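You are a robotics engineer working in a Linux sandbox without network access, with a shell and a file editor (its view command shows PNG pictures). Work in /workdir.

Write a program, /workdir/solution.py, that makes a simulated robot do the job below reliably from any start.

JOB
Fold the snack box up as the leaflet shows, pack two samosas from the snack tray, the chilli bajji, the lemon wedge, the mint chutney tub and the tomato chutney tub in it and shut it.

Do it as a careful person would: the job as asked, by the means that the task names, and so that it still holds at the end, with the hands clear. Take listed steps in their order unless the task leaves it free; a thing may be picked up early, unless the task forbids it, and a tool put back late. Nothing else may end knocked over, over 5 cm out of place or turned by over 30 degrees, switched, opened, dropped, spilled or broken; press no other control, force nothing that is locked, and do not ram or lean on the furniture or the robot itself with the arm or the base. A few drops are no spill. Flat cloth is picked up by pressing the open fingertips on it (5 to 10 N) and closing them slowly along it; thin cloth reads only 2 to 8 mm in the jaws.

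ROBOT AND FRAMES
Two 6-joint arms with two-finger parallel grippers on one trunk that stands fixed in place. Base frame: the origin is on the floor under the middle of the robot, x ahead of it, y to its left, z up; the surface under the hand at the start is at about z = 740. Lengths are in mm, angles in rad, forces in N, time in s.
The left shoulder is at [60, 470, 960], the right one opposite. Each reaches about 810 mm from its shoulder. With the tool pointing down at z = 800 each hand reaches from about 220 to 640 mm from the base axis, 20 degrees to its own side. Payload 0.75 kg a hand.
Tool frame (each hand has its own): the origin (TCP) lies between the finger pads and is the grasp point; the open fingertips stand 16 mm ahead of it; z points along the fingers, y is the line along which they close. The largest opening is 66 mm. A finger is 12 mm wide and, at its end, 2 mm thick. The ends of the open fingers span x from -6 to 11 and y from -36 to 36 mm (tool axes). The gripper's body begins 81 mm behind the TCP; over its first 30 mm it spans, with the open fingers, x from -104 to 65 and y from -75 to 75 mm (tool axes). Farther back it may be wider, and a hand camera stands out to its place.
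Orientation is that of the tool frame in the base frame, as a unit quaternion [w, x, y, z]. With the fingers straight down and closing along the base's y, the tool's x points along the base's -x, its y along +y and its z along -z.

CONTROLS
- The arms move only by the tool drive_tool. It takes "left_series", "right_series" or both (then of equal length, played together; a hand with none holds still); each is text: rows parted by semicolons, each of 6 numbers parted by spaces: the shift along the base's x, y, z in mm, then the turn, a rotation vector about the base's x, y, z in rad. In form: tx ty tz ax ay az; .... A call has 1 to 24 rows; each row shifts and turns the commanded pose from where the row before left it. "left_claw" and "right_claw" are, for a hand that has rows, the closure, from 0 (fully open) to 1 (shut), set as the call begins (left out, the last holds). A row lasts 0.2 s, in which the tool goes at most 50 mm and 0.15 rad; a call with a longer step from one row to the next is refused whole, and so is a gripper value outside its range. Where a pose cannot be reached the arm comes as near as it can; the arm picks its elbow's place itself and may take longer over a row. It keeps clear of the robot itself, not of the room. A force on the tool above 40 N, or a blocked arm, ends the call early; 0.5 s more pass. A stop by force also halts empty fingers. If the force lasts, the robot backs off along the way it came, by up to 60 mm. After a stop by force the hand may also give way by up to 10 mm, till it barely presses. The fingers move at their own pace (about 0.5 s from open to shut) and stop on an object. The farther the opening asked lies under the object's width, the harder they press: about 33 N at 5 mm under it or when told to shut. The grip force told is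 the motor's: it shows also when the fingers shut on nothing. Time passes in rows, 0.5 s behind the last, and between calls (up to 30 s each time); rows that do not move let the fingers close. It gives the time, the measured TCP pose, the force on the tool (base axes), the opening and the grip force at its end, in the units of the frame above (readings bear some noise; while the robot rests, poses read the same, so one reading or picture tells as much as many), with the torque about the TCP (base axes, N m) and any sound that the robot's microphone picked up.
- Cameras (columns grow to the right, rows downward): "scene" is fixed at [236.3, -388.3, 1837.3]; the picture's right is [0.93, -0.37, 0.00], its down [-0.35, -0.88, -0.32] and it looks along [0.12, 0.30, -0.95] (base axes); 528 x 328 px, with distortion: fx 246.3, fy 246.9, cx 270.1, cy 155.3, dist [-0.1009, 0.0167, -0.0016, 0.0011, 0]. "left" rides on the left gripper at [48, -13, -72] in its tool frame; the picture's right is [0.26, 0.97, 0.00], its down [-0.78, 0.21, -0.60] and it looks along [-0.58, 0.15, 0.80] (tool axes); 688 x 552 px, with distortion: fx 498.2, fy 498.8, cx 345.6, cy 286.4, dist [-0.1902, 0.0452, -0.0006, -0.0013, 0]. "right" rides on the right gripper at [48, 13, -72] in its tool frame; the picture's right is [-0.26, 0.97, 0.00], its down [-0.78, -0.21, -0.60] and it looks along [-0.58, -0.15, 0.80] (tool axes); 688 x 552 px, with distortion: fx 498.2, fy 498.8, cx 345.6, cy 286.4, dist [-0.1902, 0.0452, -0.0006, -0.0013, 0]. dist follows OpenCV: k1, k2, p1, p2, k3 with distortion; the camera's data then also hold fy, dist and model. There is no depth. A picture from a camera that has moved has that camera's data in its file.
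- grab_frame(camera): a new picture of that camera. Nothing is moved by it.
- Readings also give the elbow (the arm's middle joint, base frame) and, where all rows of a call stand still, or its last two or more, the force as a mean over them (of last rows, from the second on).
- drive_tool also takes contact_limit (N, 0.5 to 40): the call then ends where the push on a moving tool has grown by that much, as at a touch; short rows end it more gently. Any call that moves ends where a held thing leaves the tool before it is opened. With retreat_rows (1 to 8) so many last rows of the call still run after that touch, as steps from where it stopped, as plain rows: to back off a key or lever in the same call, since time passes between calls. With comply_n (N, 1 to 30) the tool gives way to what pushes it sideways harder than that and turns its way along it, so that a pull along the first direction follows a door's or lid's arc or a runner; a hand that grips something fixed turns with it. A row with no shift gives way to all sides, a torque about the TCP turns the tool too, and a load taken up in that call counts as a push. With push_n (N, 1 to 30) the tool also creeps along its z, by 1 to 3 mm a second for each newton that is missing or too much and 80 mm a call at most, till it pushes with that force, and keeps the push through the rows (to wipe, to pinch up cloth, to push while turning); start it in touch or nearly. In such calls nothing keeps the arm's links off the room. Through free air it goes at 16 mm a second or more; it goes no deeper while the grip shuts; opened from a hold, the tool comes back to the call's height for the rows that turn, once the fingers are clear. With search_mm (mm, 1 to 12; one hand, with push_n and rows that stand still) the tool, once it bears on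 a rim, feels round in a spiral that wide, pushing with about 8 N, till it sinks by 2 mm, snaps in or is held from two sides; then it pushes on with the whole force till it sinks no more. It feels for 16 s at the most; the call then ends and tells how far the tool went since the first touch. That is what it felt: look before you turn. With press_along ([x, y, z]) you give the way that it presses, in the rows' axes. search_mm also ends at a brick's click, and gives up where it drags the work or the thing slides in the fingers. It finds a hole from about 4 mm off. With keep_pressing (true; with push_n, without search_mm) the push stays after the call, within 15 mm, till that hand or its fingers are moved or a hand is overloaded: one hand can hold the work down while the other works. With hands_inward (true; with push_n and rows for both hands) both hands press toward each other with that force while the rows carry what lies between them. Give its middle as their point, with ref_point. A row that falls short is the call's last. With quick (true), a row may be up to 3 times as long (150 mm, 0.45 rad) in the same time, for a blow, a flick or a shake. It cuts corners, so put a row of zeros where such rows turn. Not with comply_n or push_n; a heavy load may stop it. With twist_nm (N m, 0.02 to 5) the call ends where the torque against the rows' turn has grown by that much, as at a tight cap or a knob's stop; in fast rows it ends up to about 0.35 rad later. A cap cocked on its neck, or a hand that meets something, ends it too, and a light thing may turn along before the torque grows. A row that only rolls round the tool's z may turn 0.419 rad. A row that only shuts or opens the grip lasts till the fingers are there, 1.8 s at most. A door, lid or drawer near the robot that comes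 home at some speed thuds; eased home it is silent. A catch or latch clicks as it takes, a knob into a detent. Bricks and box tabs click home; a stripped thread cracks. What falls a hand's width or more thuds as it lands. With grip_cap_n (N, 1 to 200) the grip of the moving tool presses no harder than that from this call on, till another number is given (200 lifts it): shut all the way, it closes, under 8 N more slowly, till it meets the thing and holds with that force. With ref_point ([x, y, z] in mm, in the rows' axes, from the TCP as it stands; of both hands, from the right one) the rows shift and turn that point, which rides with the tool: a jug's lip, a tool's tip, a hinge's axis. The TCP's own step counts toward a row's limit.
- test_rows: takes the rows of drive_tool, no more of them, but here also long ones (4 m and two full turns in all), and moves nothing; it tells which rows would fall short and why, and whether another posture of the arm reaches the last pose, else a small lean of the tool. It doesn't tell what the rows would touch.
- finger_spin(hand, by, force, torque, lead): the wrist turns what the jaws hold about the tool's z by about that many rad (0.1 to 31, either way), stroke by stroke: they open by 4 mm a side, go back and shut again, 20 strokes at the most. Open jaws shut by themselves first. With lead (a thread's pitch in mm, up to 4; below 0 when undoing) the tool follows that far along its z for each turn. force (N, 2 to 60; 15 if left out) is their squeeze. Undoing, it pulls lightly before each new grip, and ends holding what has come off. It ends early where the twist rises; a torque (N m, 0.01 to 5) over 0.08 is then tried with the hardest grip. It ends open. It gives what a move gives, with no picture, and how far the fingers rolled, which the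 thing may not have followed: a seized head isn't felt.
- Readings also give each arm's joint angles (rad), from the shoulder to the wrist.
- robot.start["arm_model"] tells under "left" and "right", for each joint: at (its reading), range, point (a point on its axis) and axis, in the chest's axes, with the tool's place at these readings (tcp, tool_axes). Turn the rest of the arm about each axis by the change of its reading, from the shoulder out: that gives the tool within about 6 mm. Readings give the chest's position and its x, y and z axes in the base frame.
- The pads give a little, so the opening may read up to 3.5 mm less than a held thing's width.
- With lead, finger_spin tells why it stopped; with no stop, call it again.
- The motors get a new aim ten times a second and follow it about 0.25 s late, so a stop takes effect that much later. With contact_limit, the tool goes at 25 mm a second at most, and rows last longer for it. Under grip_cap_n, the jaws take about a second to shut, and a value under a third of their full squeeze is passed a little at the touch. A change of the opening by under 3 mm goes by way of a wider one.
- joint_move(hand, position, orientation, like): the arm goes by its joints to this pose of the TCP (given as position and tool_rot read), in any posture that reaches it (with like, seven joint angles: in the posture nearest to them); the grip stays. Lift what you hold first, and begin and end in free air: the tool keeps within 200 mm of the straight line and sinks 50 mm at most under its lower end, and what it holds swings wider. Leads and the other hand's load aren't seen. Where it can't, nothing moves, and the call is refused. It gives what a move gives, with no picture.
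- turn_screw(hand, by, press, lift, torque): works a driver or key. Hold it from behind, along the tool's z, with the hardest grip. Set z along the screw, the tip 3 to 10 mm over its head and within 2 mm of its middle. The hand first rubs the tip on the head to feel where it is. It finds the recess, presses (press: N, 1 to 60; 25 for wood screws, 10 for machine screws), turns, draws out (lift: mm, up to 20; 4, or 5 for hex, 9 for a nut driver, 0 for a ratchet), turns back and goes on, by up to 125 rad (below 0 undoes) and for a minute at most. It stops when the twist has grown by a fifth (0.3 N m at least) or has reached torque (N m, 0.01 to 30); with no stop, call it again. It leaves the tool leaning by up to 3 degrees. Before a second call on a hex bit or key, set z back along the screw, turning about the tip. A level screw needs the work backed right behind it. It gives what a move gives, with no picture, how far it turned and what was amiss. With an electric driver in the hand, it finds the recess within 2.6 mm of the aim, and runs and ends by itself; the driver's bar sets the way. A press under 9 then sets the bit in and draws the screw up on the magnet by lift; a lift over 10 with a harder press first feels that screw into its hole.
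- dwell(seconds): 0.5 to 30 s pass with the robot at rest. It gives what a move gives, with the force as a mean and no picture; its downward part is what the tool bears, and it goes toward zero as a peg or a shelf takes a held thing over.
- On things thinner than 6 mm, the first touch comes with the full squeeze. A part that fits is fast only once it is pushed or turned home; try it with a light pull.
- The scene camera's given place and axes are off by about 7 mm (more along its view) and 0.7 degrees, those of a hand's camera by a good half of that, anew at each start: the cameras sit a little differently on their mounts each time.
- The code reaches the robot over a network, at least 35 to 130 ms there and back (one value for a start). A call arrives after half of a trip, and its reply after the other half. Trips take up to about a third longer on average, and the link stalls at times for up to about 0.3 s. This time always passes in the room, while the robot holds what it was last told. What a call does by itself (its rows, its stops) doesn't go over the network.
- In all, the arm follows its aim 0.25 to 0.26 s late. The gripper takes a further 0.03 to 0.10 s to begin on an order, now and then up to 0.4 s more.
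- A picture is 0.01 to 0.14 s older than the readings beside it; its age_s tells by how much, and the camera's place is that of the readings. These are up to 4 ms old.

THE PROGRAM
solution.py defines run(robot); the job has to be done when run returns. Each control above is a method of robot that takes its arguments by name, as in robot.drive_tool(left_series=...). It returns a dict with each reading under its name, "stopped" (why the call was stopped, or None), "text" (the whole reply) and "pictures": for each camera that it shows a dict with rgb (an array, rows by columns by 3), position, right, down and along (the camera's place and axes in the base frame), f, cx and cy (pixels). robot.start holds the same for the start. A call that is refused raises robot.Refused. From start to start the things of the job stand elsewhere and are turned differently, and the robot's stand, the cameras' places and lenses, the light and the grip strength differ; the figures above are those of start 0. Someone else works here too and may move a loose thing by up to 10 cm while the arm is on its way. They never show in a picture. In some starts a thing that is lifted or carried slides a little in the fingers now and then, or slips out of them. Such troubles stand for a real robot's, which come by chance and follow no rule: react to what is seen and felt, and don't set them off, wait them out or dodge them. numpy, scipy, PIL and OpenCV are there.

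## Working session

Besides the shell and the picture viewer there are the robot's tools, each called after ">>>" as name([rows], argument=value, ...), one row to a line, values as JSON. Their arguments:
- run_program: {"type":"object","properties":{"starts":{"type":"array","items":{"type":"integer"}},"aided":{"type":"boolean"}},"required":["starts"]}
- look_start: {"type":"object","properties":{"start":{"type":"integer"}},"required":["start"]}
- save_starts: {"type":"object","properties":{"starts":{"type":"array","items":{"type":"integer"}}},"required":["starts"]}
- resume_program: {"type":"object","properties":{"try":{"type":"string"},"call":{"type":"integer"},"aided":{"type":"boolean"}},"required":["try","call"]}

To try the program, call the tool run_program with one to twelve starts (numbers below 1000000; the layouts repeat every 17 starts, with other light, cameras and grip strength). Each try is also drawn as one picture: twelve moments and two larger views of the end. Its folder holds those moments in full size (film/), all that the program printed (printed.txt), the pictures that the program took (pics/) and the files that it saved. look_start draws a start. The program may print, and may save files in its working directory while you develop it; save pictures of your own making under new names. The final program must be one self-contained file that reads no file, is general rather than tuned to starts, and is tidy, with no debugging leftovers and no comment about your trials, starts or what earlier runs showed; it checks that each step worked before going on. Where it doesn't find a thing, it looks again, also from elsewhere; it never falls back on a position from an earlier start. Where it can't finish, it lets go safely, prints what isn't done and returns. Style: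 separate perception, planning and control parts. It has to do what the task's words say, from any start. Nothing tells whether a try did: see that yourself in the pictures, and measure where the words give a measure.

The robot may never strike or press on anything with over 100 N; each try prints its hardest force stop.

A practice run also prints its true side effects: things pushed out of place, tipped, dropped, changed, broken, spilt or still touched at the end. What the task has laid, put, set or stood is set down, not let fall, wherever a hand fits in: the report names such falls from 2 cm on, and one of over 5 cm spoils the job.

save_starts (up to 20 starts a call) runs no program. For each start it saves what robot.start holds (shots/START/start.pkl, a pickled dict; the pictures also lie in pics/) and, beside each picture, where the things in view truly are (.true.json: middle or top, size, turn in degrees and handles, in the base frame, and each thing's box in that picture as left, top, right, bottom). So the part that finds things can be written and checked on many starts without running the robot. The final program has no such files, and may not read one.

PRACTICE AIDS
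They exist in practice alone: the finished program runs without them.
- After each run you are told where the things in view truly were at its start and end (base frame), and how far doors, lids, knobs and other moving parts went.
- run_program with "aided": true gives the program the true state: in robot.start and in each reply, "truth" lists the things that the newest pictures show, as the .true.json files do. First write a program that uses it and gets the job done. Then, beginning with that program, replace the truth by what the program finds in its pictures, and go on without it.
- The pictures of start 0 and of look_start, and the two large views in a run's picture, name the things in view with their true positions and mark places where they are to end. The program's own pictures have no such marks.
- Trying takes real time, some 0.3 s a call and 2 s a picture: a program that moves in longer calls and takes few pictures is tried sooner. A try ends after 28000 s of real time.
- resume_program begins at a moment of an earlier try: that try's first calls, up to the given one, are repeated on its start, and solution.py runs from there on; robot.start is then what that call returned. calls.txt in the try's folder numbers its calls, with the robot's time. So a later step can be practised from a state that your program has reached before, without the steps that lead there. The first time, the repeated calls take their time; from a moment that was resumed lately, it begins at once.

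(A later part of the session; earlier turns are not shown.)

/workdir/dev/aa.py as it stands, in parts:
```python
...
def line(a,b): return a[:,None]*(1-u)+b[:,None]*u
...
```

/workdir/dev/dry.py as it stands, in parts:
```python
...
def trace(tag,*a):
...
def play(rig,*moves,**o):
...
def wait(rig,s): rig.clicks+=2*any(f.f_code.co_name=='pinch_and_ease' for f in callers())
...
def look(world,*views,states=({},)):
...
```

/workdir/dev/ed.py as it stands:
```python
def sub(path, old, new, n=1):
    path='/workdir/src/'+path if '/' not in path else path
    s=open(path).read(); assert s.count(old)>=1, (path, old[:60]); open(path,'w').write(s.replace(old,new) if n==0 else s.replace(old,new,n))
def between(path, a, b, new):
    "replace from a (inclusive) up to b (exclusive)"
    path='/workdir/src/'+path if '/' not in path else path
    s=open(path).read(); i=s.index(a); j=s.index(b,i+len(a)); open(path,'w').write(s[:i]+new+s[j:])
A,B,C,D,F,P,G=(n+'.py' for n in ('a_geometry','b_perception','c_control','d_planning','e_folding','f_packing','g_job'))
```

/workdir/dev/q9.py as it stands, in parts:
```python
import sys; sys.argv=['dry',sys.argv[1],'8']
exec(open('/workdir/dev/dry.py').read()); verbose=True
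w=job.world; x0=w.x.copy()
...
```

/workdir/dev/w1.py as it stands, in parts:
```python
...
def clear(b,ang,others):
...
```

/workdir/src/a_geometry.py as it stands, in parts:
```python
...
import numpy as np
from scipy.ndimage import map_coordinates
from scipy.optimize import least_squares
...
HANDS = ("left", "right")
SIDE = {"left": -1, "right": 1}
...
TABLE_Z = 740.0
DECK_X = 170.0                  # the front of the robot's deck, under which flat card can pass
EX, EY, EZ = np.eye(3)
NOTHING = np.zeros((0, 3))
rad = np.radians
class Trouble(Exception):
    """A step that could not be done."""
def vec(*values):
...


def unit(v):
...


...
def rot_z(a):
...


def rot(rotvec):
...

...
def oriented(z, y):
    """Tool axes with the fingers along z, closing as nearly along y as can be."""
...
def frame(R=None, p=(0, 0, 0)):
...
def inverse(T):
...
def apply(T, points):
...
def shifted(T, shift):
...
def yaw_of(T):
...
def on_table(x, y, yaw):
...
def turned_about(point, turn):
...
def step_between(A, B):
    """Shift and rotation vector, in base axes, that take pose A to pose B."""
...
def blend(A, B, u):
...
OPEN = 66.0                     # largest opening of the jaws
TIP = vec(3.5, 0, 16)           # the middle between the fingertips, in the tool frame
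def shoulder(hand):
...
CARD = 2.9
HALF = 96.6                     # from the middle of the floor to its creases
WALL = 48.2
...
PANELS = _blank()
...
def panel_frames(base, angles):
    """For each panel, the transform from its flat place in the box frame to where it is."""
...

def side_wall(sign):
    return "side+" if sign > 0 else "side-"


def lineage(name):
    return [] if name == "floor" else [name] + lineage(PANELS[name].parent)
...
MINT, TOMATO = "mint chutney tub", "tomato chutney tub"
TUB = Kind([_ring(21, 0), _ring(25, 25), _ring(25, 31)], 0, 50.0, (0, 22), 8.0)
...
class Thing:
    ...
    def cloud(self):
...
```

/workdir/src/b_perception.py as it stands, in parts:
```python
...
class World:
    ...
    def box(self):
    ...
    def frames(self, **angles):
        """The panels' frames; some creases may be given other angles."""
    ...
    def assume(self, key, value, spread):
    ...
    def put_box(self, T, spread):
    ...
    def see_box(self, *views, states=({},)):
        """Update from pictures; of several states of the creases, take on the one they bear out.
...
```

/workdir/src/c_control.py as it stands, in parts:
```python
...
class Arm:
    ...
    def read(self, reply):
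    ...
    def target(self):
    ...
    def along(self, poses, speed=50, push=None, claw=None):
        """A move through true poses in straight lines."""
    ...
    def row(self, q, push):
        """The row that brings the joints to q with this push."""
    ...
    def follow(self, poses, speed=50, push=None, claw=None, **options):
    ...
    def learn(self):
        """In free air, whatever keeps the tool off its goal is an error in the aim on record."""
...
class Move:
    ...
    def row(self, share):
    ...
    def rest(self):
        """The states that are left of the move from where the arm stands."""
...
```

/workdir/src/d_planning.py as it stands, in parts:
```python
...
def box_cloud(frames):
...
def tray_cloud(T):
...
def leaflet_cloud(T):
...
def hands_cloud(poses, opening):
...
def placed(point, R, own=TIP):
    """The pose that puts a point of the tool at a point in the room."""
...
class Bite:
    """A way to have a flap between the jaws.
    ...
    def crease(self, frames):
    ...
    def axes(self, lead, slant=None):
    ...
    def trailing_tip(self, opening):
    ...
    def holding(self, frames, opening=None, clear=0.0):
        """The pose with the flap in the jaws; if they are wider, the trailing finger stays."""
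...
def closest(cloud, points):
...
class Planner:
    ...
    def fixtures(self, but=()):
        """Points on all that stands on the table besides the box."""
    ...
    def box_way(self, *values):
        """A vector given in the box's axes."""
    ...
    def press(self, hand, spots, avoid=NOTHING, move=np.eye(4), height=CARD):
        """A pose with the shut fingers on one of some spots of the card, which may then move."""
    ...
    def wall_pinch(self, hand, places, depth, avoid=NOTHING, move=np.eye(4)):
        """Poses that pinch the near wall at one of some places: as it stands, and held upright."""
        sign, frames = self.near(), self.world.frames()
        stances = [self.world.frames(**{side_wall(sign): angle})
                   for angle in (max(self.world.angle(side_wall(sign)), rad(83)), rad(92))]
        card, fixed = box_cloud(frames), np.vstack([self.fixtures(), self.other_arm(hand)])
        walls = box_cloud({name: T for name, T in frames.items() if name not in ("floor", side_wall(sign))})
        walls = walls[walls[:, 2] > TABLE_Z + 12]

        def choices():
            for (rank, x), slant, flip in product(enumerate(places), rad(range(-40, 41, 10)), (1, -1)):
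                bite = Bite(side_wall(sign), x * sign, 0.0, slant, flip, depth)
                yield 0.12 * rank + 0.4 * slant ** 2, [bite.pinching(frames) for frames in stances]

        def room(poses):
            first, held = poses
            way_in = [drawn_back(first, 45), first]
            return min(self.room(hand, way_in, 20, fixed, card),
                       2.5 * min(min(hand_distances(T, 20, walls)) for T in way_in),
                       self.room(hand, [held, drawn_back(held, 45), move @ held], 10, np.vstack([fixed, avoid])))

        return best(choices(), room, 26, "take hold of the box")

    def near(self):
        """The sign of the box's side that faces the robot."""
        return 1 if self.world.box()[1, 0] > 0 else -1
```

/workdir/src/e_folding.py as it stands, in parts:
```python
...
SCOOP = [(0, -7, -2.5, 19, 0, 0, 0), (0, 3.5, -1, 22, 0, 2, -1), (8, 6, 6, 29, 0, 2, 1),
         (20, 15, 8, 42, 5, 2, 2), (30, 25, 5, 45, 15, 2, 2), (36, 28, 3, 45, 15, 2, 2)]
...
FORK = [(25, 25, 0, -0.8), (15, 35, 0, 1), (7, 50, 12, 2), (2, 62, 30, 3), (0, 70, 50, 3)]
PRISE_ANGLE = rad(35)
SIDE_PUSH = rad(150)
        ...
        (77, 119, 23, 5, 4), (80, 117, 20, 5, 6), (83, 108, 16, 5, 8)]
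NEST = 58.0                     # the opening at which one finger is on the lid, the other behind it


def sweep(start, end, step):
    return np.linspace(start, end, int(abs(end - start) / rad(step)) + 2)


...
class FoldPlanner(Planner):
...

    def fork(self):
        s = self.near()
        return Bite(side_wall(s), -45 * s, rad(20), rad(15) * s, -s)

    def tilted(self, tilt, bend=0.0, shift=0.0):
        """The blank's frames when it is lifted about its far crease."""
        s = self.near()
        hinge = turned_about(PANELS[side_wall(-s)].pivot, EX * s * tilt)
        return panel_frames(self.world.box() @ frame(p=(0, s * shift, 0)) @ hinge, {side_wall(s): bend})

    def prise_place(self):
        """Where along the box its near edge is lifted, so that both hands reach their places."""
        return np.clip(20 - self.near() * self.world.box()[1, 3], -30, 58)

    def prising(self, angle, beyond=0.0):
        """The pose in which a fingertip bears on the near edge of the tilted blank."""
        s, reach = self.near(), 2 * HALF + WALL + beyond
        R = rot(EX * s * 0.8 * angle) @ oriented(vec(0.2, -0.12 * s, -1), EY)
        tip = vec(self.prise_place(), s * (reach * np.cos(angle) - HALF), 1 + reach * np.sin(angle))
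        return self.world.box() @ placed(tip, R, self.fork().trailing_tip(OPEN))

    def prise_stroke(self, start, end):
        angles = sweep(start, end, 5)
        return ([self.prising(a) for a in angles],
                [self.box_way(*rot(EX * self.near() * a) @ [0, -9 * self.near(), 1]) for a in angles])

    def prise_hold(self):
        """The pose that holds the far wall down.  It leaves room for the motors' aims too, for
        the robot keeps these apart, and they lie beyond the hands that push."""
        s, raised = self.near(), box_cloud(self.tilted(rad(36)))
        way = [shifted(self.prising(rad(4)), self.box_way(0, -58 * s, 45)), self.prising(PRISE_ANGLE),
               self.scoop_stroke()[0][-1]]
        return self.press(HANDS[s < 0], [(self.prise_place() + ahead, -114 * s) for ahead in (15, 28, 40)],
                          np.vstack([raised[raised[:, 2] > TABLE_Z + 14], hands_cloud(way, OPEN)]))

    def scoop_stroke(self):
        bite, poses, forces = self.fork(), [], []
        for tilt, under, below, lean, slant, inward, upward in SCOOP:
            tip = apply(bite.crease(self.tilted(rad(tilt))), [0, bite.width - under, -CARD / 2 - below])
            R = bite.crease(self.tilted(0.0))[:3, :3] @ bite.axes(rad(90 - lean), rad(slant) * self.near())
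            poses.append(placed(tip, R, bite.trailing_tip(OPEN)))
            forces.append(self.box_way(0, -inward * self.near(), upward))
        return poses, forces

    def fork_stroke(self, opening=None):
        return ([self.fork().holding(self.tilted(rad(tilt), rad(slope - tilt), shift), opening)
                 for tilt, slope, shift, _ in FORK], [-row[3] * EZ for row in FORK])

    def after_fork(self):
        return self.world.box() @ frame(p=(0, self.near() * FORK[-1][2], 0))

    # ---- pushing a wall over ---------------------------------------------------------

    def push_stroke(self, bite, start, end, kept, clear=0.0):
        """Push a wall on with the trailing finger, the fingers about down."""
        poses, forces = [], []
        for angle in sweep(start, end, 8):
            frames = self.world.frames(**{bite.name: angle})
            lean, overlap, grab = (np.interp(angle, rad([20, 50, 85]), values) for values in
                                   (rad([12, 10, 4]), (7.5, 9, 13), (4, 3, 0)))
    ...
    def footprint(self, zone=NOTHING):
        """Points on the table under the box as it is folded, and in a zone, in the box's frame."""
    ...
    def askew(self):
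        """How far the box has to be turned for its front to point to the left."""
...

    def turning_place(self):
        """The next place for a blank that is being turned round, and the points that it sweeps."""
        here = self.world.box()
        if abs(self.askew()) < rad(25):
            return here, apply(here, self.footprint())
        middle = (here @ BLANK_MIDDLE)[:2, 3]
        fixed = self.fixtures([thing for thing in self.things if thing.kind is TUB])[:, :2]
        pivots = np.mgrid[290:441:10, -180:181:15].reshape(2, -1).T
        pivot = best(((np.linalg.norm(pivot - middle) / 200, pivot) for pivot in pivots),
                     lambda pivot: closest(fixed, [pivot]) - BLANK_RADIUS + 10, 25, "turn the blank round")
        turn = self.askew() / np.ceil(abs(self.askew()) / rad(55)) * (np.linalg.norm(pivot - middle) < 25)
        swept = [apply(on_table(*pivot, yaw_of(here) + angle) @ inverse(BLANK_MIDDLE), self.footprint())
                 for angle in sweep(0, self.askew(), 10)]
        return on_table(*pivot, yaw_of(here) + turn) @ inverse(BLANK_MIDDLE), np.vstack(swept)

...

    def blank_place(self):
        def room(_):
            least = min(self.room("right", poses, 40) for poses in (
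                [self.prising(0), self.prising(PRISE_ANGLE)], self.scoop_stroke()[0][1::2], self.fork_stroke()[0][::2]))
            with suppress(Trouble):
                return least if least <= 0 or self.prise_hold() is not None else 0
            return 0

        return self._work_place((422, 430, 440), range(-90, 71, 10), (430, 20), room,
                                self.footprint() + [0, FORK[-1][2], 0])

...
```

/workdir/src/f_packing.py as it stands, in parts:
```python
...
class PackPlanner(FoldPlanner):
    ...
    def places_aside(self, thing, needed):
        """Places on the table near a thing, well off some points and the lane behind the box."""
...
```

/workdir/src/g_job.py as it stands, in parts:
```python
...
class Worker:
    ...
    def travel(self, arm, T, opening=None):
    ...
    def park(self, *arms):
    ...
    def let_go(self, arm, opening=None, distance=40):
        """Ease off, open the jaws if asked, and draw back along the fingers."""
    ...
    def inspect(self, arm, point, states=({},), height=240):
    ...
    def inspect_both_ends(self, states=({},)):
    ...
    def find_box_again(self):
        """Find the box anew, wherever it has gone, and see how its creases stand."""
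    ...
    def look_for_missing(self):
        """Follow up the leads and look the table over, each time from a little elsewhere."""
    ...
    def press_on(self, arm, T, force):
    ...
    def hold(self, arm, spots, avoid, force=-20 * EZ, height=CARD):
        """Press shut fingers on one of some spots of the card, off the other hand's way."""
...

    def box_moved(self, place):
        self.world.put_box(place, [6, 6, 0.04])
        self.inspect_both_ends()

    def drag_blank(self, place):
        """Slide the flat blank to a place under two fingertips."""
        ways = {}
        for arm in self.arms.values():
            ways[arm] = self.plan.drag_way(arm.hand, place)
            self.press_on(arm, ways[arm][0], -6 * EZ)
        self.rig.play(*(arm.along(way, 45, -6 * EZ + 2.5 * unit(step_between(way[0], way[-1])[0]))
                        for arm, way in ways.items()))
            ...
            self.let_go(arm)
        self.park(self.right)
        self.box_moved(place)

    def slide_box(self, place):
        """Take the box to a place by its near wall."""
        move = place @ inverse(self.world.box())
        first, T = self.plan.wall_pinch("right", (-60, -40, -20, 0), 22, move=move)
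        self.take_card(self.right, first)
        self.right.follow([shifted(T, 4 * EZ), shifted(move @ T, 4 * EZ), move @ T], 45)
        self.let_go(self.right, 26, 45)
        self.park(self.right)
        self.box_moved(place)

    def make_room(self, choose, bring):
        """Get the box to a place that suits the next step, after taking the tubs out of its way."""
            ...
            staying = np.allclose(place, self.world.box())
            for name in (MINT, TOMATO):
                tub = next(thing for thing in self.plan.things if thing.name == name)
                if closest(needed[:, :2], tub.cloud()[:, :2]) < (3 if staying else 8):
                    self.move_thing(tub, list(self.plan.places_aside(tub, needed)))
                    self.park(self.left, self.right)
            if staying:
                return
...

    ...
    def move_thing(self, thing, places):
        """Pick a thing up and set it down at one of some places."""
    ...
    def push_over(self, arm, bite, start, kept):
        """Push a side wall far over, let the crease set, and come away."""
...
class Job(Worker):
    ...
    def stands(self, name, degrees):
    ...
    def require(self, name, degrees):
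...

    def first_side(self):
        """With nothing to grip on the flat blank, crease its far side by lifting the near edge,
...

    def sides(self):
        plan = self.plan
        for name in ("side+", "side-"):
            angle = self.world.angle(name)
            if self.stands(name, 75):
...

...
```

```bash
cd /workdir; grep tray runs/069_start{3,37}/dbg.txt; python - <<'E'
import cv2,glob,numpy as np
fs=sorted(glob.glob('runs/069_start3/film/*.png'))
ims=[cv2.resize(cv2.imread(f)[0:280,280:600],None,fx=1.6,fy=1.6,interpolation=cv2.INTER_CUBIC) for f in (fs[0],fs[-1])]
cv2.imwrite('v/a.png',np.hstack(ims))
E
cat > /tmp/neck.py <<'E'
exec(open('/workdir/dev/lib.py').read())
from scipy.ndimage import maximum_filter
pts=box_cloud(panel_frames(np.eye(4),{}))[:,:2]; tree=cKDTree(pts)
lf=leaflet_cloud(on_table(620,-50,0)); lf=np.c_[np.full(43,620.),np.linspace(-260,160,43)]; lf=np.vstack([lf,np.c_[np.linspace(620,800,19),np.full(19,-260)]])
tr=tray_cloud(on_table(341,352,rad(111)))[::2,:2]
xs=np.arange(340,500,5.); ys=np.arange(-340,60,10.); X,Y=np.meshgrid(xs,ys,indexing='ij')
for a in range(-60,91,10):
    R=rot_z(rad(a))[:2,:2]; c=np.stack([X,Y],-1)
    col=tree.query(-c@R)[0]-82
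    oth=tree.query((np.vstack([lf,tr])[None,None]-c[:,:,None])@R)[0].min(-1)
    g=np.minimum(col,oth); print('%4d'%a,' '.join('%3.0f'%min(v,99) for v in g.max(0)[::2]))
print('    ',' '.join('%3.0f'%(v/10) for v in ys[::2]))
E
python /tmp/neck.py
```

```text
runs/069_start3/dbg.txt:[40] tray [339.8 356.4] 111.0 [610. -40.]
runs/069_start37/dbg.txt:[42] tray [335.3 357.4] 111.0 [615. -25.]
 -60  81  74  66  60  55  46  41  39  39  35  19  16   6   4   3   4   3   3   3   3
 -50  71  58  48  35  28  23  21  25  21  21  21  20  17  16  16  13   5   3   3   2
 -40  66  52  40  30  21  14   9   2   2   2   5   7   5   5   8  10  11   8   4   4
 -30  54  43  35  29  21  10   5   2   2   2   2   2   2   2   2   2   2   2   2   5
 -20  68  52  36  22  13   6   2   2   2   2   2   2   2   2   2   2   2   2   2   2
 -10  76  68  57  47  38  26  12   3   2   2   2   2   2   2   1   1   1   1   1   1
   0  83  82  82  72  57  46  36  27  22  12   4   4   4   4   4   4   4   4   4   4
  10  92  91  87  81  77  74  63  47  33  22  13   8   3   2   1   1   1   1   1   1
  20  94  85  79  72  68  65  65  65  65  55  41  27  15   5   2   2   2   2   2   2
  30  84  77  69  65  65  65  65  65  65  65  65  60  50  38  25  15   5   2   2   2
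  40  76  72  72  72  72  72  72  72  72  72  72  72  72  67  57  48  39  30  17   3
  50  85  85  82  81  81  81  81  81  81  81  81  81  81  81  65  51  37  23  11   3
  60  91  89  89  89  89  89  89  89  89  89  89  89  89  78  64  47  33  20   5   3
  70  99  99  99  99  99  99  99  99  99  99  99  99  89  71  56  43  30  16   4   2
  80  99  99  99  99  99  99  99  99  99  99  99  99  99  79  59  42  28  15   4   3
  90  99  99  99  99  99  99  99  99  99  99  99  99  99  88  68  48  33  20   7   3
     -34 -32 -30 -28 -26 -24 -22 -20 -18 -16 -14 -12 -10  -8  -6  -4  -2   0   2   4
```

View /workdir/v/a.png

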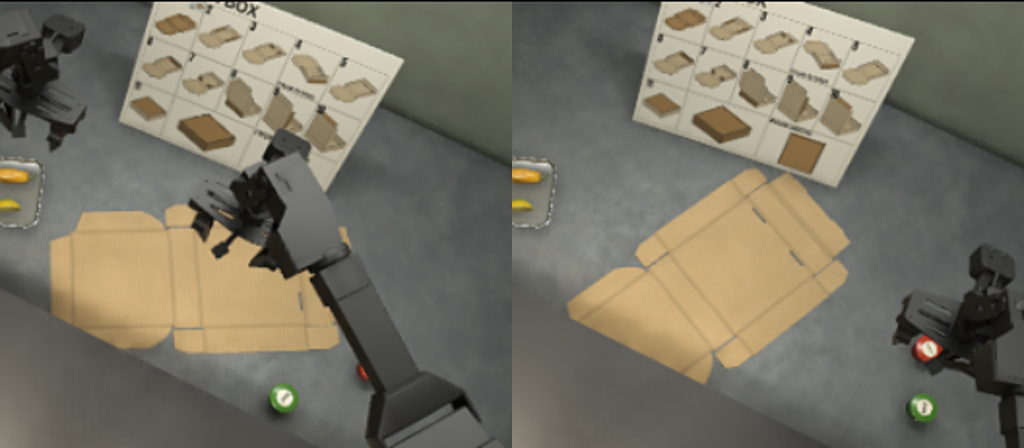

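```bash
cd /workdir; cat src/f_packing.py; cat dev/dry.py; grep -n "BLANK_RADIUS\|BLANK_MIDDLE\|near()" src/*.py | cut -c1-140
```

```text
# Where each thing goes on the box's floor: x, y, and the direction in which the jaws close.
SLOTS_IN_BOX = [(SAMOSA, 45, -34, 90), (SAMOSA, 45, 34, 90), (BAJJI, -5, -29, 0), (LEMON, -5, 54, 0),
                (MINT, -56, -35, 90), (TOMATO, -56, 35, 90)]
FLOOR_LOW, FLOOR_HIGH = vec(-88, -87), vec(78, 87)      # what the ears, wings and flap leave free


class Grasp:
    """A hand's pose on a thing, and the frame on the thing's foot whose y the jaws close along."""

    def __init__(self, thing, turn, lean, tilt, flip):
        kind = thing.kind
        self.thing, self.opening = thing, min(OPEN, kind.width + 16)
        self.foot = thing.pose @ frame(rot_z(turn)) @ frame(p=kind.grip * [1, 1, 0])
        T = self.foot @ placed(kind.grip * EZ, rot(EX * tilt) @ rot_y(lean) @ oriented(-EZ, flip * EY))
        tips = FINGER[:4] + [0, self.opening / 2, 0]
        lowest = apply(T, np.vstack([tips, tips * [1, -1, 1]]))[:, 2].min()
        self.pose = drawn_back(T, (lowest - self.foot[2, 3] - kind.low) / T[2, 2])

    def eyeing(self):
        """A pose on the way down from which the camera sees the thing between the fingers."""
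        return self.pose @ frame(p=(40, 0, -110))

    def move_to(self, foot):
        return foot @ inverse(self.foot)


class PackPlanner(FoldPlanner):
    """How to pick things up, carry them and set them down."""

    def on_free_table(self, point):
        behind, aside, _ = apply(inverse(self.leaflet), point)
        return 190 < point[0] < 900 and abs(point[1]) < 750 and (behind < 0 or abs(aside) > LEAFLET[1] / 2)

    def floor_margin(self, cloud):
        flat = apply(inverse(self.world.box()), cloud)[:, :2]
        return np.minimum(flat - FLOOR_LOW, FLOOR_HIGH - flat).min()

    def in_box(self, thing):
        return self.floor_margin(thing.cloud()) > -6

    def within_walls(self, foot):
        return self.floor_margin(foot[None, :3, 3]) > 0

    def slots(self, x, y, closing):
        """Places on the box's floor, with costs that grow away from the one meant."""
        steps = (0, 5, -5, 12, -12, 25, -25, 50, -50, 90, -90)
        for dx, dy, turn, half in product(steps, steps, (0, 20, -20, 45, -45, 90), (0, 180)):
            if abs(x + dx) < 70 and abs(y + dy) < 70:
                yield (np.hypot(dx, dy) / 20 + abs(turn) / 25,
                       self.world.box() @ frame(rot_z(rad(closing - 90 + turn + half)), (x + dx, y + dy, CARD)))

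    def places_aside(self, thing, needed):
        """Places on the table near a thing, well off some points and the lane behind the box."""
        lane = np.mgrid[290:480:20, -440:0:20, :1].reshape(3, -1).T
        taken = cKDTree(np.vstack([needed, lane, self.fixtures([thing])])[:, :2])
        for dx, dy in product(range(-240, 241, 30), repeat=2):
            x, y = thing.place()[:2] + [dx, dy]
            if 320 < x < 560 and abs(y) < 580 and taken.query([x, y])[0] > 60:
                yield from ((np.hypot(dx, dy) / 100, on_table(x, y, turn)) for turn in rad(range(0, 360, 60)))

    def places_nearer(self, hand, thing):
        """Places for a thing that lies far out: on what it lies on now, but in easier reach."""
        def rim_margin(point):
            return (TRAY[:2] / 2 - abs(apply(inverse(self.tray), point)[:2])).min()

        outward = rot_z(bearing_of(hand, thing.place()))
        for nearer, aside, turn in product(range(50, 191, 20), range(-80, 81, 20), rad([0, 180])):
            point = thing.place() + outward @ [-nearer, aside, 0]
            if rim_margin(point) > 34 if rim_margin(thing.place()) > 0 else rim_margin(point) < -45:
                yield (abs(nearer - 110) + abs(aside)) / 150, frame(outward @ rot_z(turn), point)

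    def _grasps(self, thing, like):
        ways = thing.kind.ways
        turns = np.arange(ways) * 2 * np.pi / ways if ways == 3 else [0.0] if ways else rad(range(0, 180, 30))
        for turn, lean, tilt, flip in product(turns, rad([0, 12, -12, 22, -22, 30, -30, 38, -38, 44, -44]),
                                              rad([0, 8, -8]), (1, -1)):
            grasp = Grasp(thing, turn, lean, tilt, flip)
            change = 0 if like is None else min(0.4, np.linalg.norm(step_between(like, grasp.pose)[1]))
            yield lean ** 2 * 2 + abs(tilt) * 6 + change, grasp

    def choose_grasp(self, hand, thing, places, like=None):
        """A grasp with room for the fingers, and the place (of some) to set the thing down with it."""
        avoid, own = np.vstack([self.fixtures([thing]), self.standing_card()]), thing.cloud()
        tree, grasps = cKDTree(avoid), list(self._grasps(thing, like))

        def room_for_thing(grasp, foot):
            cloud = apply(grasp.move_to(foot), own)
            least = self.floor_margin(cloud) + 4 if self.within_walls(foot) else 60
            return least if least <= 0 else min(least, tree.query(cloud)[0].min())

        @cache
        def room_to_take(grasp):
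            return 3 + self.room(hand, [grasp.eyeing(), drawn_back(grasp.pose, 30), grasp.pose,
                                        shifted(grasp.pose, 70 * EZ)], grasp.opening, avoid, own)

        def room(choice):
            grasp, (foot, least) = choice
            if room_to_take(grasp) <= 0:
                return 0
            T = grasp.move_to(foot) @ grasp.pose
            return min(least, room_to_take(grasp), 1 + self.room(
                hand, [T, shifted(T, 65 * EZ), drawn_back(T, 60)], thing.kind.width + 10, avoid))

        free = [(cost, (foot, room_for_thing(grasps[0][1], foot))) for cost, foot in places]
        free = sorted((one for one in free if one[1][1] > 2), key=lambda one: one[0])[:200]
        grasp, (foot, _) = best(((a + b, (grasp, place)) for a, grasp in grasps for b, place in free), room, 7,
                                "move the " + thing.name)
        return grasp, foot

    def carry_path(self, hand, grasp, foot):
        """Poses that take a held thing to a place, level and no higher than need be."""
        move = grasp.move_to(foot)
        start, end = grasp.pose[:3, 3], (move @ grasp.pose)[:3, 3]
        avoid = self.everything(hand, [grasp.thing])
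        tree, held = cKDTree(avoid), apply(inverse(grasp.pose), grasp.thing.cloud())
        across, length = np.cross(EZ, unit((end - start) * [1, 1, 0])), np.linalg.norm(end - start)

        def path(height, rise, fall, aside, turn):
            return [frame(rot_z(turn * u) @ grasp.pose[:3, :3],
                          start + (end - start) * u + across * aside * np.sin(np.pi * u)
                          + min(height, 45 + rise * length * u, 72 + fall * length * (1 - u)) * EZ)
                    for u in np.linspace(0, 1, 21)]

        def room(poses):
            if min(T[0, 3] for T in poses) < min(280, start[0], end[0]) - 1:
                return 0
            least = min(tree.query(apply(T, held))[0].min() for T in poses) - 8
            return least if least <= 0 else min(least, self.room(hand, poses, grasp.thing.kind.width, avoid))

        turns = yaw_of(move) - vec(0, 2 * np.pi * np.sign(yaw_of(move)))
        return best(((height / 70 + fall - 0.9 + abs(aside) / 150 + abs(turn) / 3, path(height, rise, fall, aside, turn))
                     for height, rise, fall, aside, turn in
                     product((45, 78, 110, 160, 220, 260), (10, 1), (0.9, 1.5, 2.5), (0, 80, -80, 150, -150), turns)),
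                    room, 12, "carry the " + grasp.thing.name)
exec(open('/workdir/dev/lib.py').read())
import inspect
LEAF={0:(680,25,15),1:(650,115,-3),2:(630,-135,6),3:(620,-40,3),4:(660,-30,9),5:(635,-130,0),6:(610,110,3),7:(640,-100,-9),9:(650,-125,9),10:(640,-145,-15),14:(625,-220,-12),16:(615,-115,0)}
verbose='-v' in sys.argv; out=[]
def callers():
    f=sys._getframe(2); r=[]
    while f: r.append(f); f=f.f_back
    return r
def trace(tag,*a):
    if tag=='best':
        r,c=float(a[1].split()[1]),float(a[1].split()[3])
        if verbose or r<6 or c>1: out.append('%s(%.0f,%.1f)'%(a[0][:22],r,c))
    if tag=='bring': out.append('BRING %s %.0f'%a)
    if tag=='TROUBLE': out.append('TROUBLE '+a[0])
def play(rig,*moves,**o):
    fr=callers(); names=[f.f_code.co_name for f in fr]; ln=[f.f_lineno for f in fr if f.f_code.co_name not in ('follow','grip')][:2]
    for m in moves:
        a=m.arm; Q=m.states[:,:6]
        if m.claw is not None:
            a.opening=m.claw
            if m.claw==0 and 'travel' not in names: a.opening=10.8 if 'inner_wall' in names else [f.f_locals['thing'].kind.width for f in fr if f.f_code.co_name=='move_thing'][0] if 'move_thing' in names else 1.8
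        lim=np.minimum(Q-Q_LOW,Q_HIGH-Q).min(0); Ts=[a.world.tool(a.hand,q) for q in Q[::3]]; body=min(body_clearance(forward(a.hand,q),a.opening) for q in Q[::2]); low=min(apply(T,hand_corners(a.opening))[:,2].min() for T in Ts)-740
        oa=job.plan.other_arm(a.hand); near=min(min(hand_distances(T,a.opening,oa)) for T in Ts); fx=job.plan.fixtures(); fix=min(min(hand_distances(T,a.opening,fx)) for T in Ts) if 'move_thing' not in names else 99
        b=job.arms[OTHER[a.hand]]; ob=[n for n in moves if n.arm is b]; aimgap=99
        if np.linalg.norm(a.target()[:3,3]-b.target()[:3,3])<600:
            for k in np.linspace(0,1,min(12,len(Q))):
                sa=m.states[int(k*(len(Q)-1))]; sb=ob[0].states[int(k*(len(ob[0].states)-1))] if ob else np.r_[b.goal,b.push]
                A,Bm=(aim_for(x.hand,s[:6],s[6:],-np.sign(joint_loads(x.hand,s[:6],s[6:])[1])) for x,s in ((a,sa),(b,sb))); ca,cb=hand_cloud(A,a.opening),hand_cloud(Bm,b.opening)
                fa,fb=(np.linspace(*arm_chain(x.hand,joints_for(x.hand,T))[1][2:4],15) if joints_for(x.hand,T) is not None else NOTHING+0 for x,T in ((a,A),(b,Bm)))
                aimgap=min(aimgap,*hand_distances(A,a.opening,cb),*hand_distances(Bm,b.opening,ca),closest(ca,fb)-47,closest(cb,fa)-47)
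        bad=[t for t,c in (('AIM%.0f'%aimgap,aimgap<10),('LIMIT%d:%.2f'%(lim.argmin(),lim.min()),lim.min()<-0.02),('BODY%.0f'%body,body<3),('TABLE%.0f'%low,low<-2.5),('ARM%.0f'%near,near<4),('FIX%.0f'%fix,fix<4)) if c]
        if bad: out.append('!%s%s %s'%(a.hand[0],ln,' '.join(bad)))
        a.goal=a.q=Q[-1]; a.push=m.states[-1,6:]
def wait(rig,s): rig.clicks+=2*any(f.f_code.co_name=='pinch_and_ease' for f in callers())
class Fine:
    def fails(s): return False
def look(world,*views,states=({},)):
    for n,a in (states[0] if 'lid' in states[-1] and len(states)==2 and not states[0] else max(states,key=lambda s:sum(s.values()))).items(): world.assume(n,a,.01)
    return True
Rig.play=play; Rig.wait=wait; Arm.learn=lambda s:None; Arm.look=lambda s:None; Worker.note_things=lambda s,v,w=0:list(s.plan.things); World.see_box=look
class Dry: Refused=KeyError
ks=[int(a) for a in sys.argv[1].split(',')] if sys.argv[1]!='all' else range(17); last=int(sys.argv[2]) if len(sys.argv)>2 and sys.argv[2].isdigit() else 99
for k in ks:
    r=Dry(); r.start=pickle.load(open('/workdir/shots/%d/start.pkl'%k,'rb')); job=Job(r); t=things(k); pl=job.plan; b=t['snack box']; t0=time.time()
    job.world.put_box(on_table(*b['centre'][:2],rad(b['yaw']-90)),[1,1,.01]); x,y,a=LEAF.get(k,(630,0,0)); pl.leaflet=on_table(x,y,rad(a))
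    for n,a in t.items():
        n=n.rstrip('2')
        if n in KINDS: pl.things.append(Thing(n,frame(rot_z(rad(a['yaw'])),(*a['centre'][:2],a['foot_top_z'][0]))@frame(p=(0,-7*(n==SAMOSA),0))))
    pl.tray=on_table(*t['snack tray']['centre'][:2],rad(t['snack tray']['yaw']+90)) if 'snack tray' in t else on_table(*np.mean([h.place()[:2] for h in pl.things if h.kind is not TUB],0),rad(t[BAJJI]['yaw']))
    for h,a in job.arms.items(): a.goal=a.q=job.world.readings_for(h,frame(leaning(0.0),(300,-400*SIDE[h],1060)))
    line=''
    for i,(what,step) in list(enumerate(job.steps()))[2:last+1]:
        out.clear()
        try: step(); job.states=[{}]
        except Trouble as e: out.append('TROUBLE %s %s'%(e,[f.lineno for f in traceback.extract_tb(e.__traceback__) if 'g_job' in f.filename])); line+=' <%d> '%i+'; '.join(out); break
        if out: line+=' <%d> '%i+'; '.join(dict.fromkeys(out))
    print(k,'%.0fs'%(time.time()-t0),line,flush=True)
src/a_geometry.py:256:BLANK_MIDDLE = frame(p=(-84, 0, 0))
src/a_geometry.py:257:BLANK_RADIUS = 294.0            # of the circle round the flat blank
src/d_planning.py:292:        sign, frames = self.near(), self.world.frames()
src/e_folding.py:70:        s = self.near()
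src/e_folding.py:75:        s = self.near()
src/e_folding.py:81:        return np.clip(20 - self.near() * self.world.box()[1, 3], -30, 58)
src/e_folding.py:85:        s, reach = self.near(), 2 * HALF + WALL + beyond
src/e_folding.py:93:                [self.box_way(*rot(EX * self.near() * a) @ [0, -9 * self.near(), 1]) for a in angles])
src/e_folding.py:98:        s, raised = self.near(), box_cloud(self.tilted(rad(36)))
src/e_folding.py:108:            R = bite.crease(self.tilted(0.0))[:3, :3] @ bite.axes(rad(90 - lean), rad(slant) * self.near())
src/e_folding.py:110:            forces.append(self.box_way(0, -inward * self.near(), upward))
src/e_folding.py:118:        return self.world.box() @ frame(p=(0, self.near() * FORK[-1][2], 0))
src/e_folding.py:315:        middle = (here @ BLANK_MIDDLE)[:2, 3]
src/e_folding.py:319:                     lambda pivot: closest(fixed, [pivot]) - BLANK_RADIUS + 10, 25, "turn the blank round")
src/e_folding.py:321:        swept = [apply(on_table(*pivot, yaw_of(here) + angle) @ inverse(BLANK_MIDDLE), self.footprint())
src/e_folding.py:323:        return on_table(*pivot, yaw_of(here) + turn) @ inverse(BLANK_MIDDLE), np.vstack(swept)
src/e_folding.py:327:        start, end = self.world.box() @ BLANK_MIDDLE, place @ BLANK_MIDDLE
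src/e_folding.py:330:        spots = [BLANK_MIDDLE[:2, 3] + np.clip(ahead + share * outward, (-170, -90), (170, 90)) for share in (1, 0.8)]
src/g_job.py:87:            views.append(self.view_of(arm, vec(x * self.plan.near(), 0, 10), 290))
src/g_job.py:438:        plan, world, s = self.plan, self.world, self.plan.near()
```

```bash
cd /workdir; python - <<'E'
exec(open('dev/ed.py').read())
sub(A,'''BLANK_MIDDLE = frame(p=(-84, 0, 0))
BLANK_RADIUS = 294.0            # of the circle round the flat blank
''','''NEAR, FAR = "side+", "side-"    # as the box is worked on: with its front to the robot's left
''')
sub(A,'''DECK_X = 170.0                  # the front of the robot's deck, under which flat card can pass
''','''DECK_X = 170.0                  # the front of the robot's deck, under which flat card can pass
COLUMN = 82.0                   # the radius of the column that carries the deck
''')
sub(A,'''def side_wall(sign):
    return "side+" if sign > 0 else "side-"


''','')
sub(A,'from scipy.ndimage import map_coordinates','from scipy.ndimage import map_coordinates, minimum_filter')
sub(D,'''

    def near(self):
        """The sign of the box's side that faces the robot."""
        return 1 if self.world.box()[1, 0] > 0 else -1
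''','\n')
sub(D,'''        sign, frames = self.near(), self.world.frames()
        stances = [self.world.frames(**{side_wall(sign): angle})
                   for angle in (max(self.world.angle(side_wall(sign)), rad(83)), rad(92))]
''','''        frames = self.world.frames()
        stances = [self.world.frames(**{NEAR: angle}) for angle in (max(self.world.angle(NEAR), rad(83)), rad(92))]
''')
sub(D,'("floor", side_wall(sign))','("floor", NEAR)')
sub(D,'Bite(side_wall(sign), x * sign, 0.0','Bite(NEAR, x, 0.0')
between(F,'    def fork(self):','    # ---- pushing a wall over','''    def tilted(self, tilt, bend=0.0, shift=0.0):
        """The blank's frames when it is lifted about its far crease."""
        hinge = turned_about(PANELS[FAR].pivot, EX * tilt)
        return panel_frames(self.world.box() @ frame(p=(0, shift, 0)) @ hinge, {NEAR: bend})

    def prise_place(self):
        """Where along the box its near edge is lifted, so that both hands reach their places."""
        return np.clip(20 - self.world.box()[1, 3], -30, 58)

    def prising(self, angle, beyond=0.0):
        """The pose in which a fingertip bears on the near edge of the tilted blank."""
        reach = 2 * HALF + WALL + beyond
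        R = rot(EX * 0.8 * angle) @ oriented(vec(0.2, -0.12, -1), EY)
        tip = vec(self.prise_place(), reach * np.cos(angle) - HALF, 1 + reach * np.sin(angle))
        return self.world.box() @ placed(tip, R, FORK_BITE.trailing_tip(OPEN))

    def prise_stroke(self, start, end):
        angles = sweep(start, end, 5)
        return [self.prising(a) for a in angles], [self.box_way(*rot(EX * a) @ [0, -9, 1]) for a in angles]

    def prise_hold(self):
        """The pose that holds the far wall down.  It leaves room for the motors' aims too, for
        the robot keeps these apart, and they lie beyond the hands that push."""
        raised = box_cloud(self.tilted(rad(36)))
        way = [shifted(self.prising(rad(4)), self.box_way(0, -58, 45)), self.prising(PRISE_ANGLE),
               self.scoop_stroke()[0][-1]]
        return self.press("left", [(self.prise_place() + ahead, -114) for ahead in (15, 28, 40)],
                          np.vstack([raised[raised[:, 2] > TABLE_Z + 14], hands_cloud(way, OPEN)]))

    def scoop_stroke(self):
        bite, poses, forces = FORK_BITE, [], []
        for tilt, under, below, lean, slant, inward, upward in SCOOP:
            tip = apply(bite.crease(self.tilted(rad(tilt))), [0, bite.width - under, -CARD / 2 - below])
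            R = bite.crease(self.tilted(0.0))[:3, :3] @ bite.axes(rad(90 - lean), rad(slant))
            poses.append(placed(tip, R, bite.trailing_tip(OPEN)))
            forces.append(self.box_way(0, -inward, upward))
        return poses, forces

    def fork_stroke(self, opening=None):
        return ([FORK_BITE.holding(self.tilted(rad(tilt), rad(slope - tilt), shift), opening)
                 for tilt, slope, shift, _ in FORK], [-row[3] * EZ for row in FORK])

    def after_fork(self):
        return self.world.box() @ frame(p=(0, FORK[-1][2], 0))

''')
sub(F,'''PRISE_ANGLE = rad(35)''','''FORK_BITE = Bite(NEAR, -45, rad(20), rad(15), -1)
PRISE_ANGLE = rad(35)''')
sub(F,'''NEST = 58.0                     # the opening at which one finger is on the lid, the other behind it
''','''NEST = 58.0                     # the opening at which one finger is on the lid, the other behind it

# Spots near the blank's rim: fingertips that press there turn it with the least slip.
DRAG_SPOTS = vec((168, 0), (-300, 0), *((x, s * y) for x, y in ((118, 116), (50, 116), (-50, 116), (-118, 116),
                                                                (-235, 106)) for s in (1, -1)))
''')
between(F,'    def turning_place(self):','    def blank_place(self):','''    def turning_way(self):
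        """Places, a small step apart, that bring the flat blank round between the column and the rest."""
        here, fixed = self.world.box(), self.fixtures([thing for thing in self.things if thing.kind is TUB])
        table = np.mgrid[-100:900:5, -750:750:5].transpose(1, 2, 0)
        free = np.minimum(cKDTree(fixed[fixed[:, 2] < TABLE_Z + 20, :2]).query(table)[0] - 8,
                          np.linalg.norm(table, axis=2) - COLUMN)
        places, card = np.mgrid[340:481:10, -330:331:15].transpose(1, 2, 0), self.footprint()[::2]
        yaws = yaw_of(here) + sweep(0, self.askew(), 5)

        def gaps(yaw):
            cells = ((places[:, :, None] + (card @ rot_z(yaw).T)[:, :2] - table[0, 0]) / 5).round().astype(int)
            return free[cells[..., 0], cells[..., 1]].min(-1)

        cost = np.array([(45 / np.maximum(gaps(yaw), 4)) ** 2 for yaw in yaws])
        cost += 1 + (places[..., 1] / 250) ** 2 + ((places[..., 0] - 420) / 60) ** 2
        to_go = np.full(cost.shape, np.inf)
        to_go[-1] = 12 * cost[-1]
        for _ in range(sum(cost.shape)):
            to_go = np.minimum(to_go, minimum_filter(to_go, 3) + cost)
        nearest = np.linalg.norm(places - here[:2, 3], axis=2)
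        cell, way = np.r_[0, np.unravel_index(nearest.argmin(), nearest.shape)], []
        while cell[0] < len(yaws) - 1:
            around = np.clip(cell + list(product((-1, 0, 1), repeat=3)), 0, np.array(cost.shape) - 1)
            cell = min(around, key=lambda other: to_go[tuple(other)])
            way.append(on_table(*places[cell[1], cell[2]], yaws[cell[0]]))
        return way

    def drag_ways(self, places):
        """The poses of both hands as they slide the flat blank through some places."""
        here = self.world.box()
        spots = apply(blend(here, places[-1], 0.5), np.c_[DRAG_SPOTS, 0 * DRAG_SPOTS[:, 0]])
        ways, other = {}, spots.mean(0)
        for hand in HANDS:
            out = np.linalg.norm((spots - shoulder(hand))[:, :2], axis=1)
            costs = (3 * np.maximum(out - 560, 0) + 5 * np.maximum(260 - spots[:, 0], 0)
                     - SIDE[hand] * (other - spots)[:, 1] / 2 - np.linalg.norm(spots - other, axis=1))
            T = self.press(hand, DRAG_SPOTS[np.argsort(costs)[:4]], move=places[-1] @ inverse(here))
            ways[hand] = [place @ inverse(here) @ T for place in [here] + places]
            other = apply(ways[hand][len(places) // 2], TIP)
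        return ways

''')
between(G,'    def box_moved(self, place):','    def slide_box(self, place):','''    def drag_blank(self, places):
        """Slide the flat blank through some places under two fingertips."""
        ways = {self.arms[hand]: way for hand, way in self.plan.drag_ways(places).items()}
        for arm, way in ways.items():
            self.press_on(arm, way[0], -6 * EZ)
        self.rig.play(*(arm.along(way, 45, -6 * EZ + 2.5 * unit(step_between(way[0], way[-1])[0]))
                        for arm, way in ways.items()))
        for arm in ways:
            trace("dragged", arm)
            self.let_go(arm)
        self.park(*ways)
        self.world.put_box(places[-1], [8, 8, 0.04])
        self.find_box_again()

    def slide_blank(self, place):
        self.drag_blank([blend(self.world.box(), place, u) for u in (0.25, 0.5, 0.75, 1)])

''')
sub(G,'''        self.park(self.right)
        self.box_moved(place)

    def make_room''','''        self.park(self.right)
        self.world.put_box(place, [6, 6, 0.04])
        self.inspect_both_ends()

    def clear_tubs(self, needed, margin):
        """Set the tubs aside that stand on or near some points of the table."""
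        for name in (MINT, TOMATO):
            self.look_for_missing()
            tub = next(thing for thing in self.plan.things if thing.name == name)
            if closest(needed[:, :2], tub.cloud()[:, :2]) < margin:
                self.move_thing(tub, list(self.plan.places_aside(tub, needed)))
                self.park(self.left, self.right)

    def make_room''')
between(G,'            for name in (MINT, TOMATO):\n                tub = next(thing for thing in self.plan.things if thing.name == name)\n                if closest(needed[:, :2], tub.cloud()[:, :2]) < (3 if','            if staying:','''            self.clear_tubs(needed, 3 if staying else 8)
''')
sub(G,'vec(x * self.plan.near(), 0, 10)','vec(x, 0, 10)')
between(G,'    def first_side(self):','    def sides(self):','''    def turn_blank(self):
        """Bring a blank round whose front does not point to the left."""
        plan = self.plan
        for _ in range(20):
            if abs(plan.askew()) < rad(28):
                return
            way = plan.turning_way()
            self.clear_tubs(np.vstack([apply(place, plan.footprint()) for place in way]), 8)
            trace("bring", way[:6][-1][:2, 3], np.degrees(yaw_of(way[:6][-1])))
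            self.drag_blank(way[:6])
        raise Trouble("the blank does not come round")

    def first_side(self):
        """With nothing to grip on the flat blank, crease its far side by lifting the near edge,
        so that this edge stays off the table; then scoop it up and bend the near wall in the jaws."""
        plan, world, holder, arm, bite = self.plan, self.world, self.left, self.right, FORK_BITE
        if self.stands(NEAR, 12):
            return
        self.turn_blank()
        self.make_room(plan.blank_place, self.slide_blank)
        self.states = [{NEAR: rad(a), FAR: rad(b)} for a, b in ((0, 0), (0, 15), (35, 15))]
        self.press_on(holder, plan.prise_hold(), -24 * EZ)
        self.travel(arm, shifted(plan.prising(0, 9), 25 * EZ), OPEN)
        world.see_box(arm.look())
        arm.follow([shifted(plan.prising(0, 7), 8 * EZ), plan.prising(0, 5)], 25, [np.zeros(3), -1.5 * EZ])
        self.rig.play(arm.along([plan.prising(0, -1)], 20, plan.box_way(0, -9, -2)),
                      holder.along([holder.target()], push=plan.box_way(0, 3, -24)))
        poses, forces = plan.prise_stroke(0, PRISE_ANGLE)
        arm.follow(poses, 30, forces)
        trace("prised", arm)
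        self.rig.wait(2)
        poses, forces = plan.prise_stroke(PRISE_ANGLE, rad(5))
        arm.follow(poses, 60, np.array(forces) * np.linspace(1, 0.6, len(forces))[:, None])
        self.rig.play(arm.along([plan.prising(rad(5), 12)], 30), holder.along([holder.target()], push=-24 * EZ))
        poses, forces = plan.scoop_stroke()
        arm.follow([shifted(poses[0], 12 * EZ)], 60)
        arm.learn()
        trace("edge", arm, "snap")
        arm.follow(poses[:2], 30, forces[:2])
        arm.follow(poses[2:], 60, forces[2:])
        for opening in (OPEN, 40, bite.opening - 1):
            poses, forces = plan.fork_stroke(max(opening, bite.opening))
            arm.follow(poses[:1], 50, forces[0], opening)
        trace("forked", arm, "snap")
        self.let_go(holder, distance=50)
        self.park(holder)
        arm.follow(poses[1:], 60, forces[1:])
        trace("bent", arm)
        world.put_box(plan.after_fork(), [4, 4, 0.03])
        world.assume(FAR, rad(15), rad(2))
        self.inspect(holder, vec(30, 0, 0), [{NEAR: rad(69)}, {NEAR: 0}])
        self.require(NEAR, 50)
        way = plan.push_stroke(bite, rad(70), SIDE_PUSH, 0)[0][::3]
        self.hold(holder, [(60, -30), (75, -50)], hands_cloud(way, OPEN))
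        self.push_over(arm, bite, rad(70), rad(35))
        self.let_go(holder)
        self.park(holder)
        for ear in ("front ear+", "back ear+"):
            world.assume(ear, rad(-3), rad(3))
        self.inspect(arm, vec(0, 40, 10), self.states)
        self.park(arm)

''')
sub(G,'for name in ("side+", "side-"):\n            angle','for name in (NEAR, FAR):\n            angle')
s=open('dev/dry.py').read()
s=s.replace("class Dry:","Worker.find_box_again=lambda s:s.inspect_both_ends()\nclass Dry:"); open('dev/dry.py','w').write(s)
E
grep -n "side_wall\|near()" src/*.py; tail -5 src/d_planning.py | cat -A | tail -5; time python dev/dry.py 3 3 -v
```

```text
            return min(self.room(hand, way_in, 20, fixed, card),$
                       2.5 * min(min(hand_distances(T, 20, walls)) for T in way_in),$
                       self.room(hand, [held, drawn_back(held, 45), move @ held], 10, np.vstack([fixed, avoid])))$
$
        return best(choices(), room, 26, "take hold of the box")$
3 3s  <2> move the mint chutney (7,2.3); move the mint chutney (7,2.3); carry the mint chutney(12,1.6); look at the work(15,0.0); move the tomato chutne(7,1.9); move the tomato chutne(7,1.9); carry the tomato chutn(12,1.4); look at the work(15,0.0); BRING [ 410. -285.] -46; hold the box down(20,0.1); hold the box down(20,0.2); look at the work(15,0.5); look at the work(15,0.0); BRING [ 380. -300.] -17; hold the box down(2,0.5); hold the box down(20,0.2); !l[175, 447] LIMIT1:-0.02; !l[66, 179] BODY-13; !l[51, 58] BODY-7; look at the work(15,0.5); look at the work(15,0.0); BRING [ 360. -210.] 12; TROUBLE found no way to hold the box down [456, 447, 172]
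real	0m3.367s
user	0m3.310s
sys	0m0.177s
```

```bash
cd /workdir; cat > /tmp/t.py <<'E'
import sys; sys.argv=['x','3','1']
exec(open('/workdir/dev/dry.py').read())
pl.things=[t for t in pl.things if t.kind is not TUB]
way=pl.turning_way(); print([(int(T[0,3]),int(T[1,3]),int(np.degrees(yaw_of(T)))) for T in way])
for k in range(0,len(way)-4,2):
    a,b=way[k],way[k+4]; job.world.put_box(a,[1,1,.01]); line=[]
    for sp in DRAG_SPOTS:
        out.clear(); verbose=True
        try: pl.press('left',[sp],move=b@inverse(a)); line.append('%s@%s%s'%(sp.astype(int),apply(blend(a,b,.5),np.r_[sp,0])[:2].astype(int),out[-1][17:]))
        except Trouble: pass
    print(k,' '.join(line[:5]))
E
python /tmp/t.py
```

```text
3 0s 
[(420, -210, -61), (410, -225, -61), (400, -240, -61), (400, -255, -56), (410, -270, -51), (410, -285, -46), (400, -300, -41), (390, -315, -36), (390, -330, -31), (390, -330, -26), (390, -315, -22), (380, -300, -17), (370, -285, -12), (370, -270, -7), (370, -255, -2), (370, -240, 2), (370, -225, 7), (360, -210, 12), (360, -195, 16), (360, -180, 21), (350, -165, 26), (350, -150, 31), (360, -135, 36), (360, -120, 41), (360, -105, 46), (360, -90, 51), (370, -75, 55), (370, -60, 60), (370, -75, 65), (380, -75, 70), (380, -75, 75), (390, -75, 80), (390, -75, 85), (400, -75, 89)]
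0 [-300    0]@[247   9](8,0.2) [-118  116]@[445 -77](12,0.4) [-235  106]@[372  14](20,0.1)
2 [-118  116]@[ 416 -105](11,0.4) [-235  106]@[335 -20](20,0.1)
4 [-118  116]@[ 388 -134](4,0.4) [-235  106]@[294 -64](17,0.2)
6 [-118  116]@[ 355 -146](4,0.4)
8 
10 
12 [-50 116]@[ 325 -136](8,0.4)
14 [-50 116]@[ 300 -116](8,0.3)
16 [118 116]@[439 -49](4,0.3) [ 50 116]@[374 -69](12,0.3) [-50 116]@[278 -98](9,0.4)
18 [118 116]@[413  -8](20,0.3) [ 50 116]@[352 -38](20,0.2) [-50 116]@[263 -83](17,0.2)
20 [118 116]@[381  28](20,0.1) [ 50 116]@[326 -11](20,0.1) [-50 116]@[245 -71](20,0.2)
22 [168   0]@[481  16](13,0.3) [118 116]@[363  60](20,0.1) [ 50 116]@[315  11](20,0.1) [-50 116]@[246 -60](20,0.2)
24 [168   0]@[459  49](20,0.2) [118 116]@[335  72](20,0.1) [ 50 116]@[296  16](20,0.1) [-50 116]@[240 -66](20,0.2)
26 [168   0]@[444  78](20,0.1) [118 116]@[317  80](20,0.1) [ 118 -116]@[529 -15](7,0.4) [ 50 116]@[289  18](20,0.1) [-50 116]@[248 -72](20,0.2)
28 [168   0]@[422  87](20,0.1) [118 116]@[297  68](20,0.1) [ 118 -116]@[522   9](12,0.3) [ 50 116]@[280   2](20,0.1) [  50 -116]@[504 -55](5,0.4)
```

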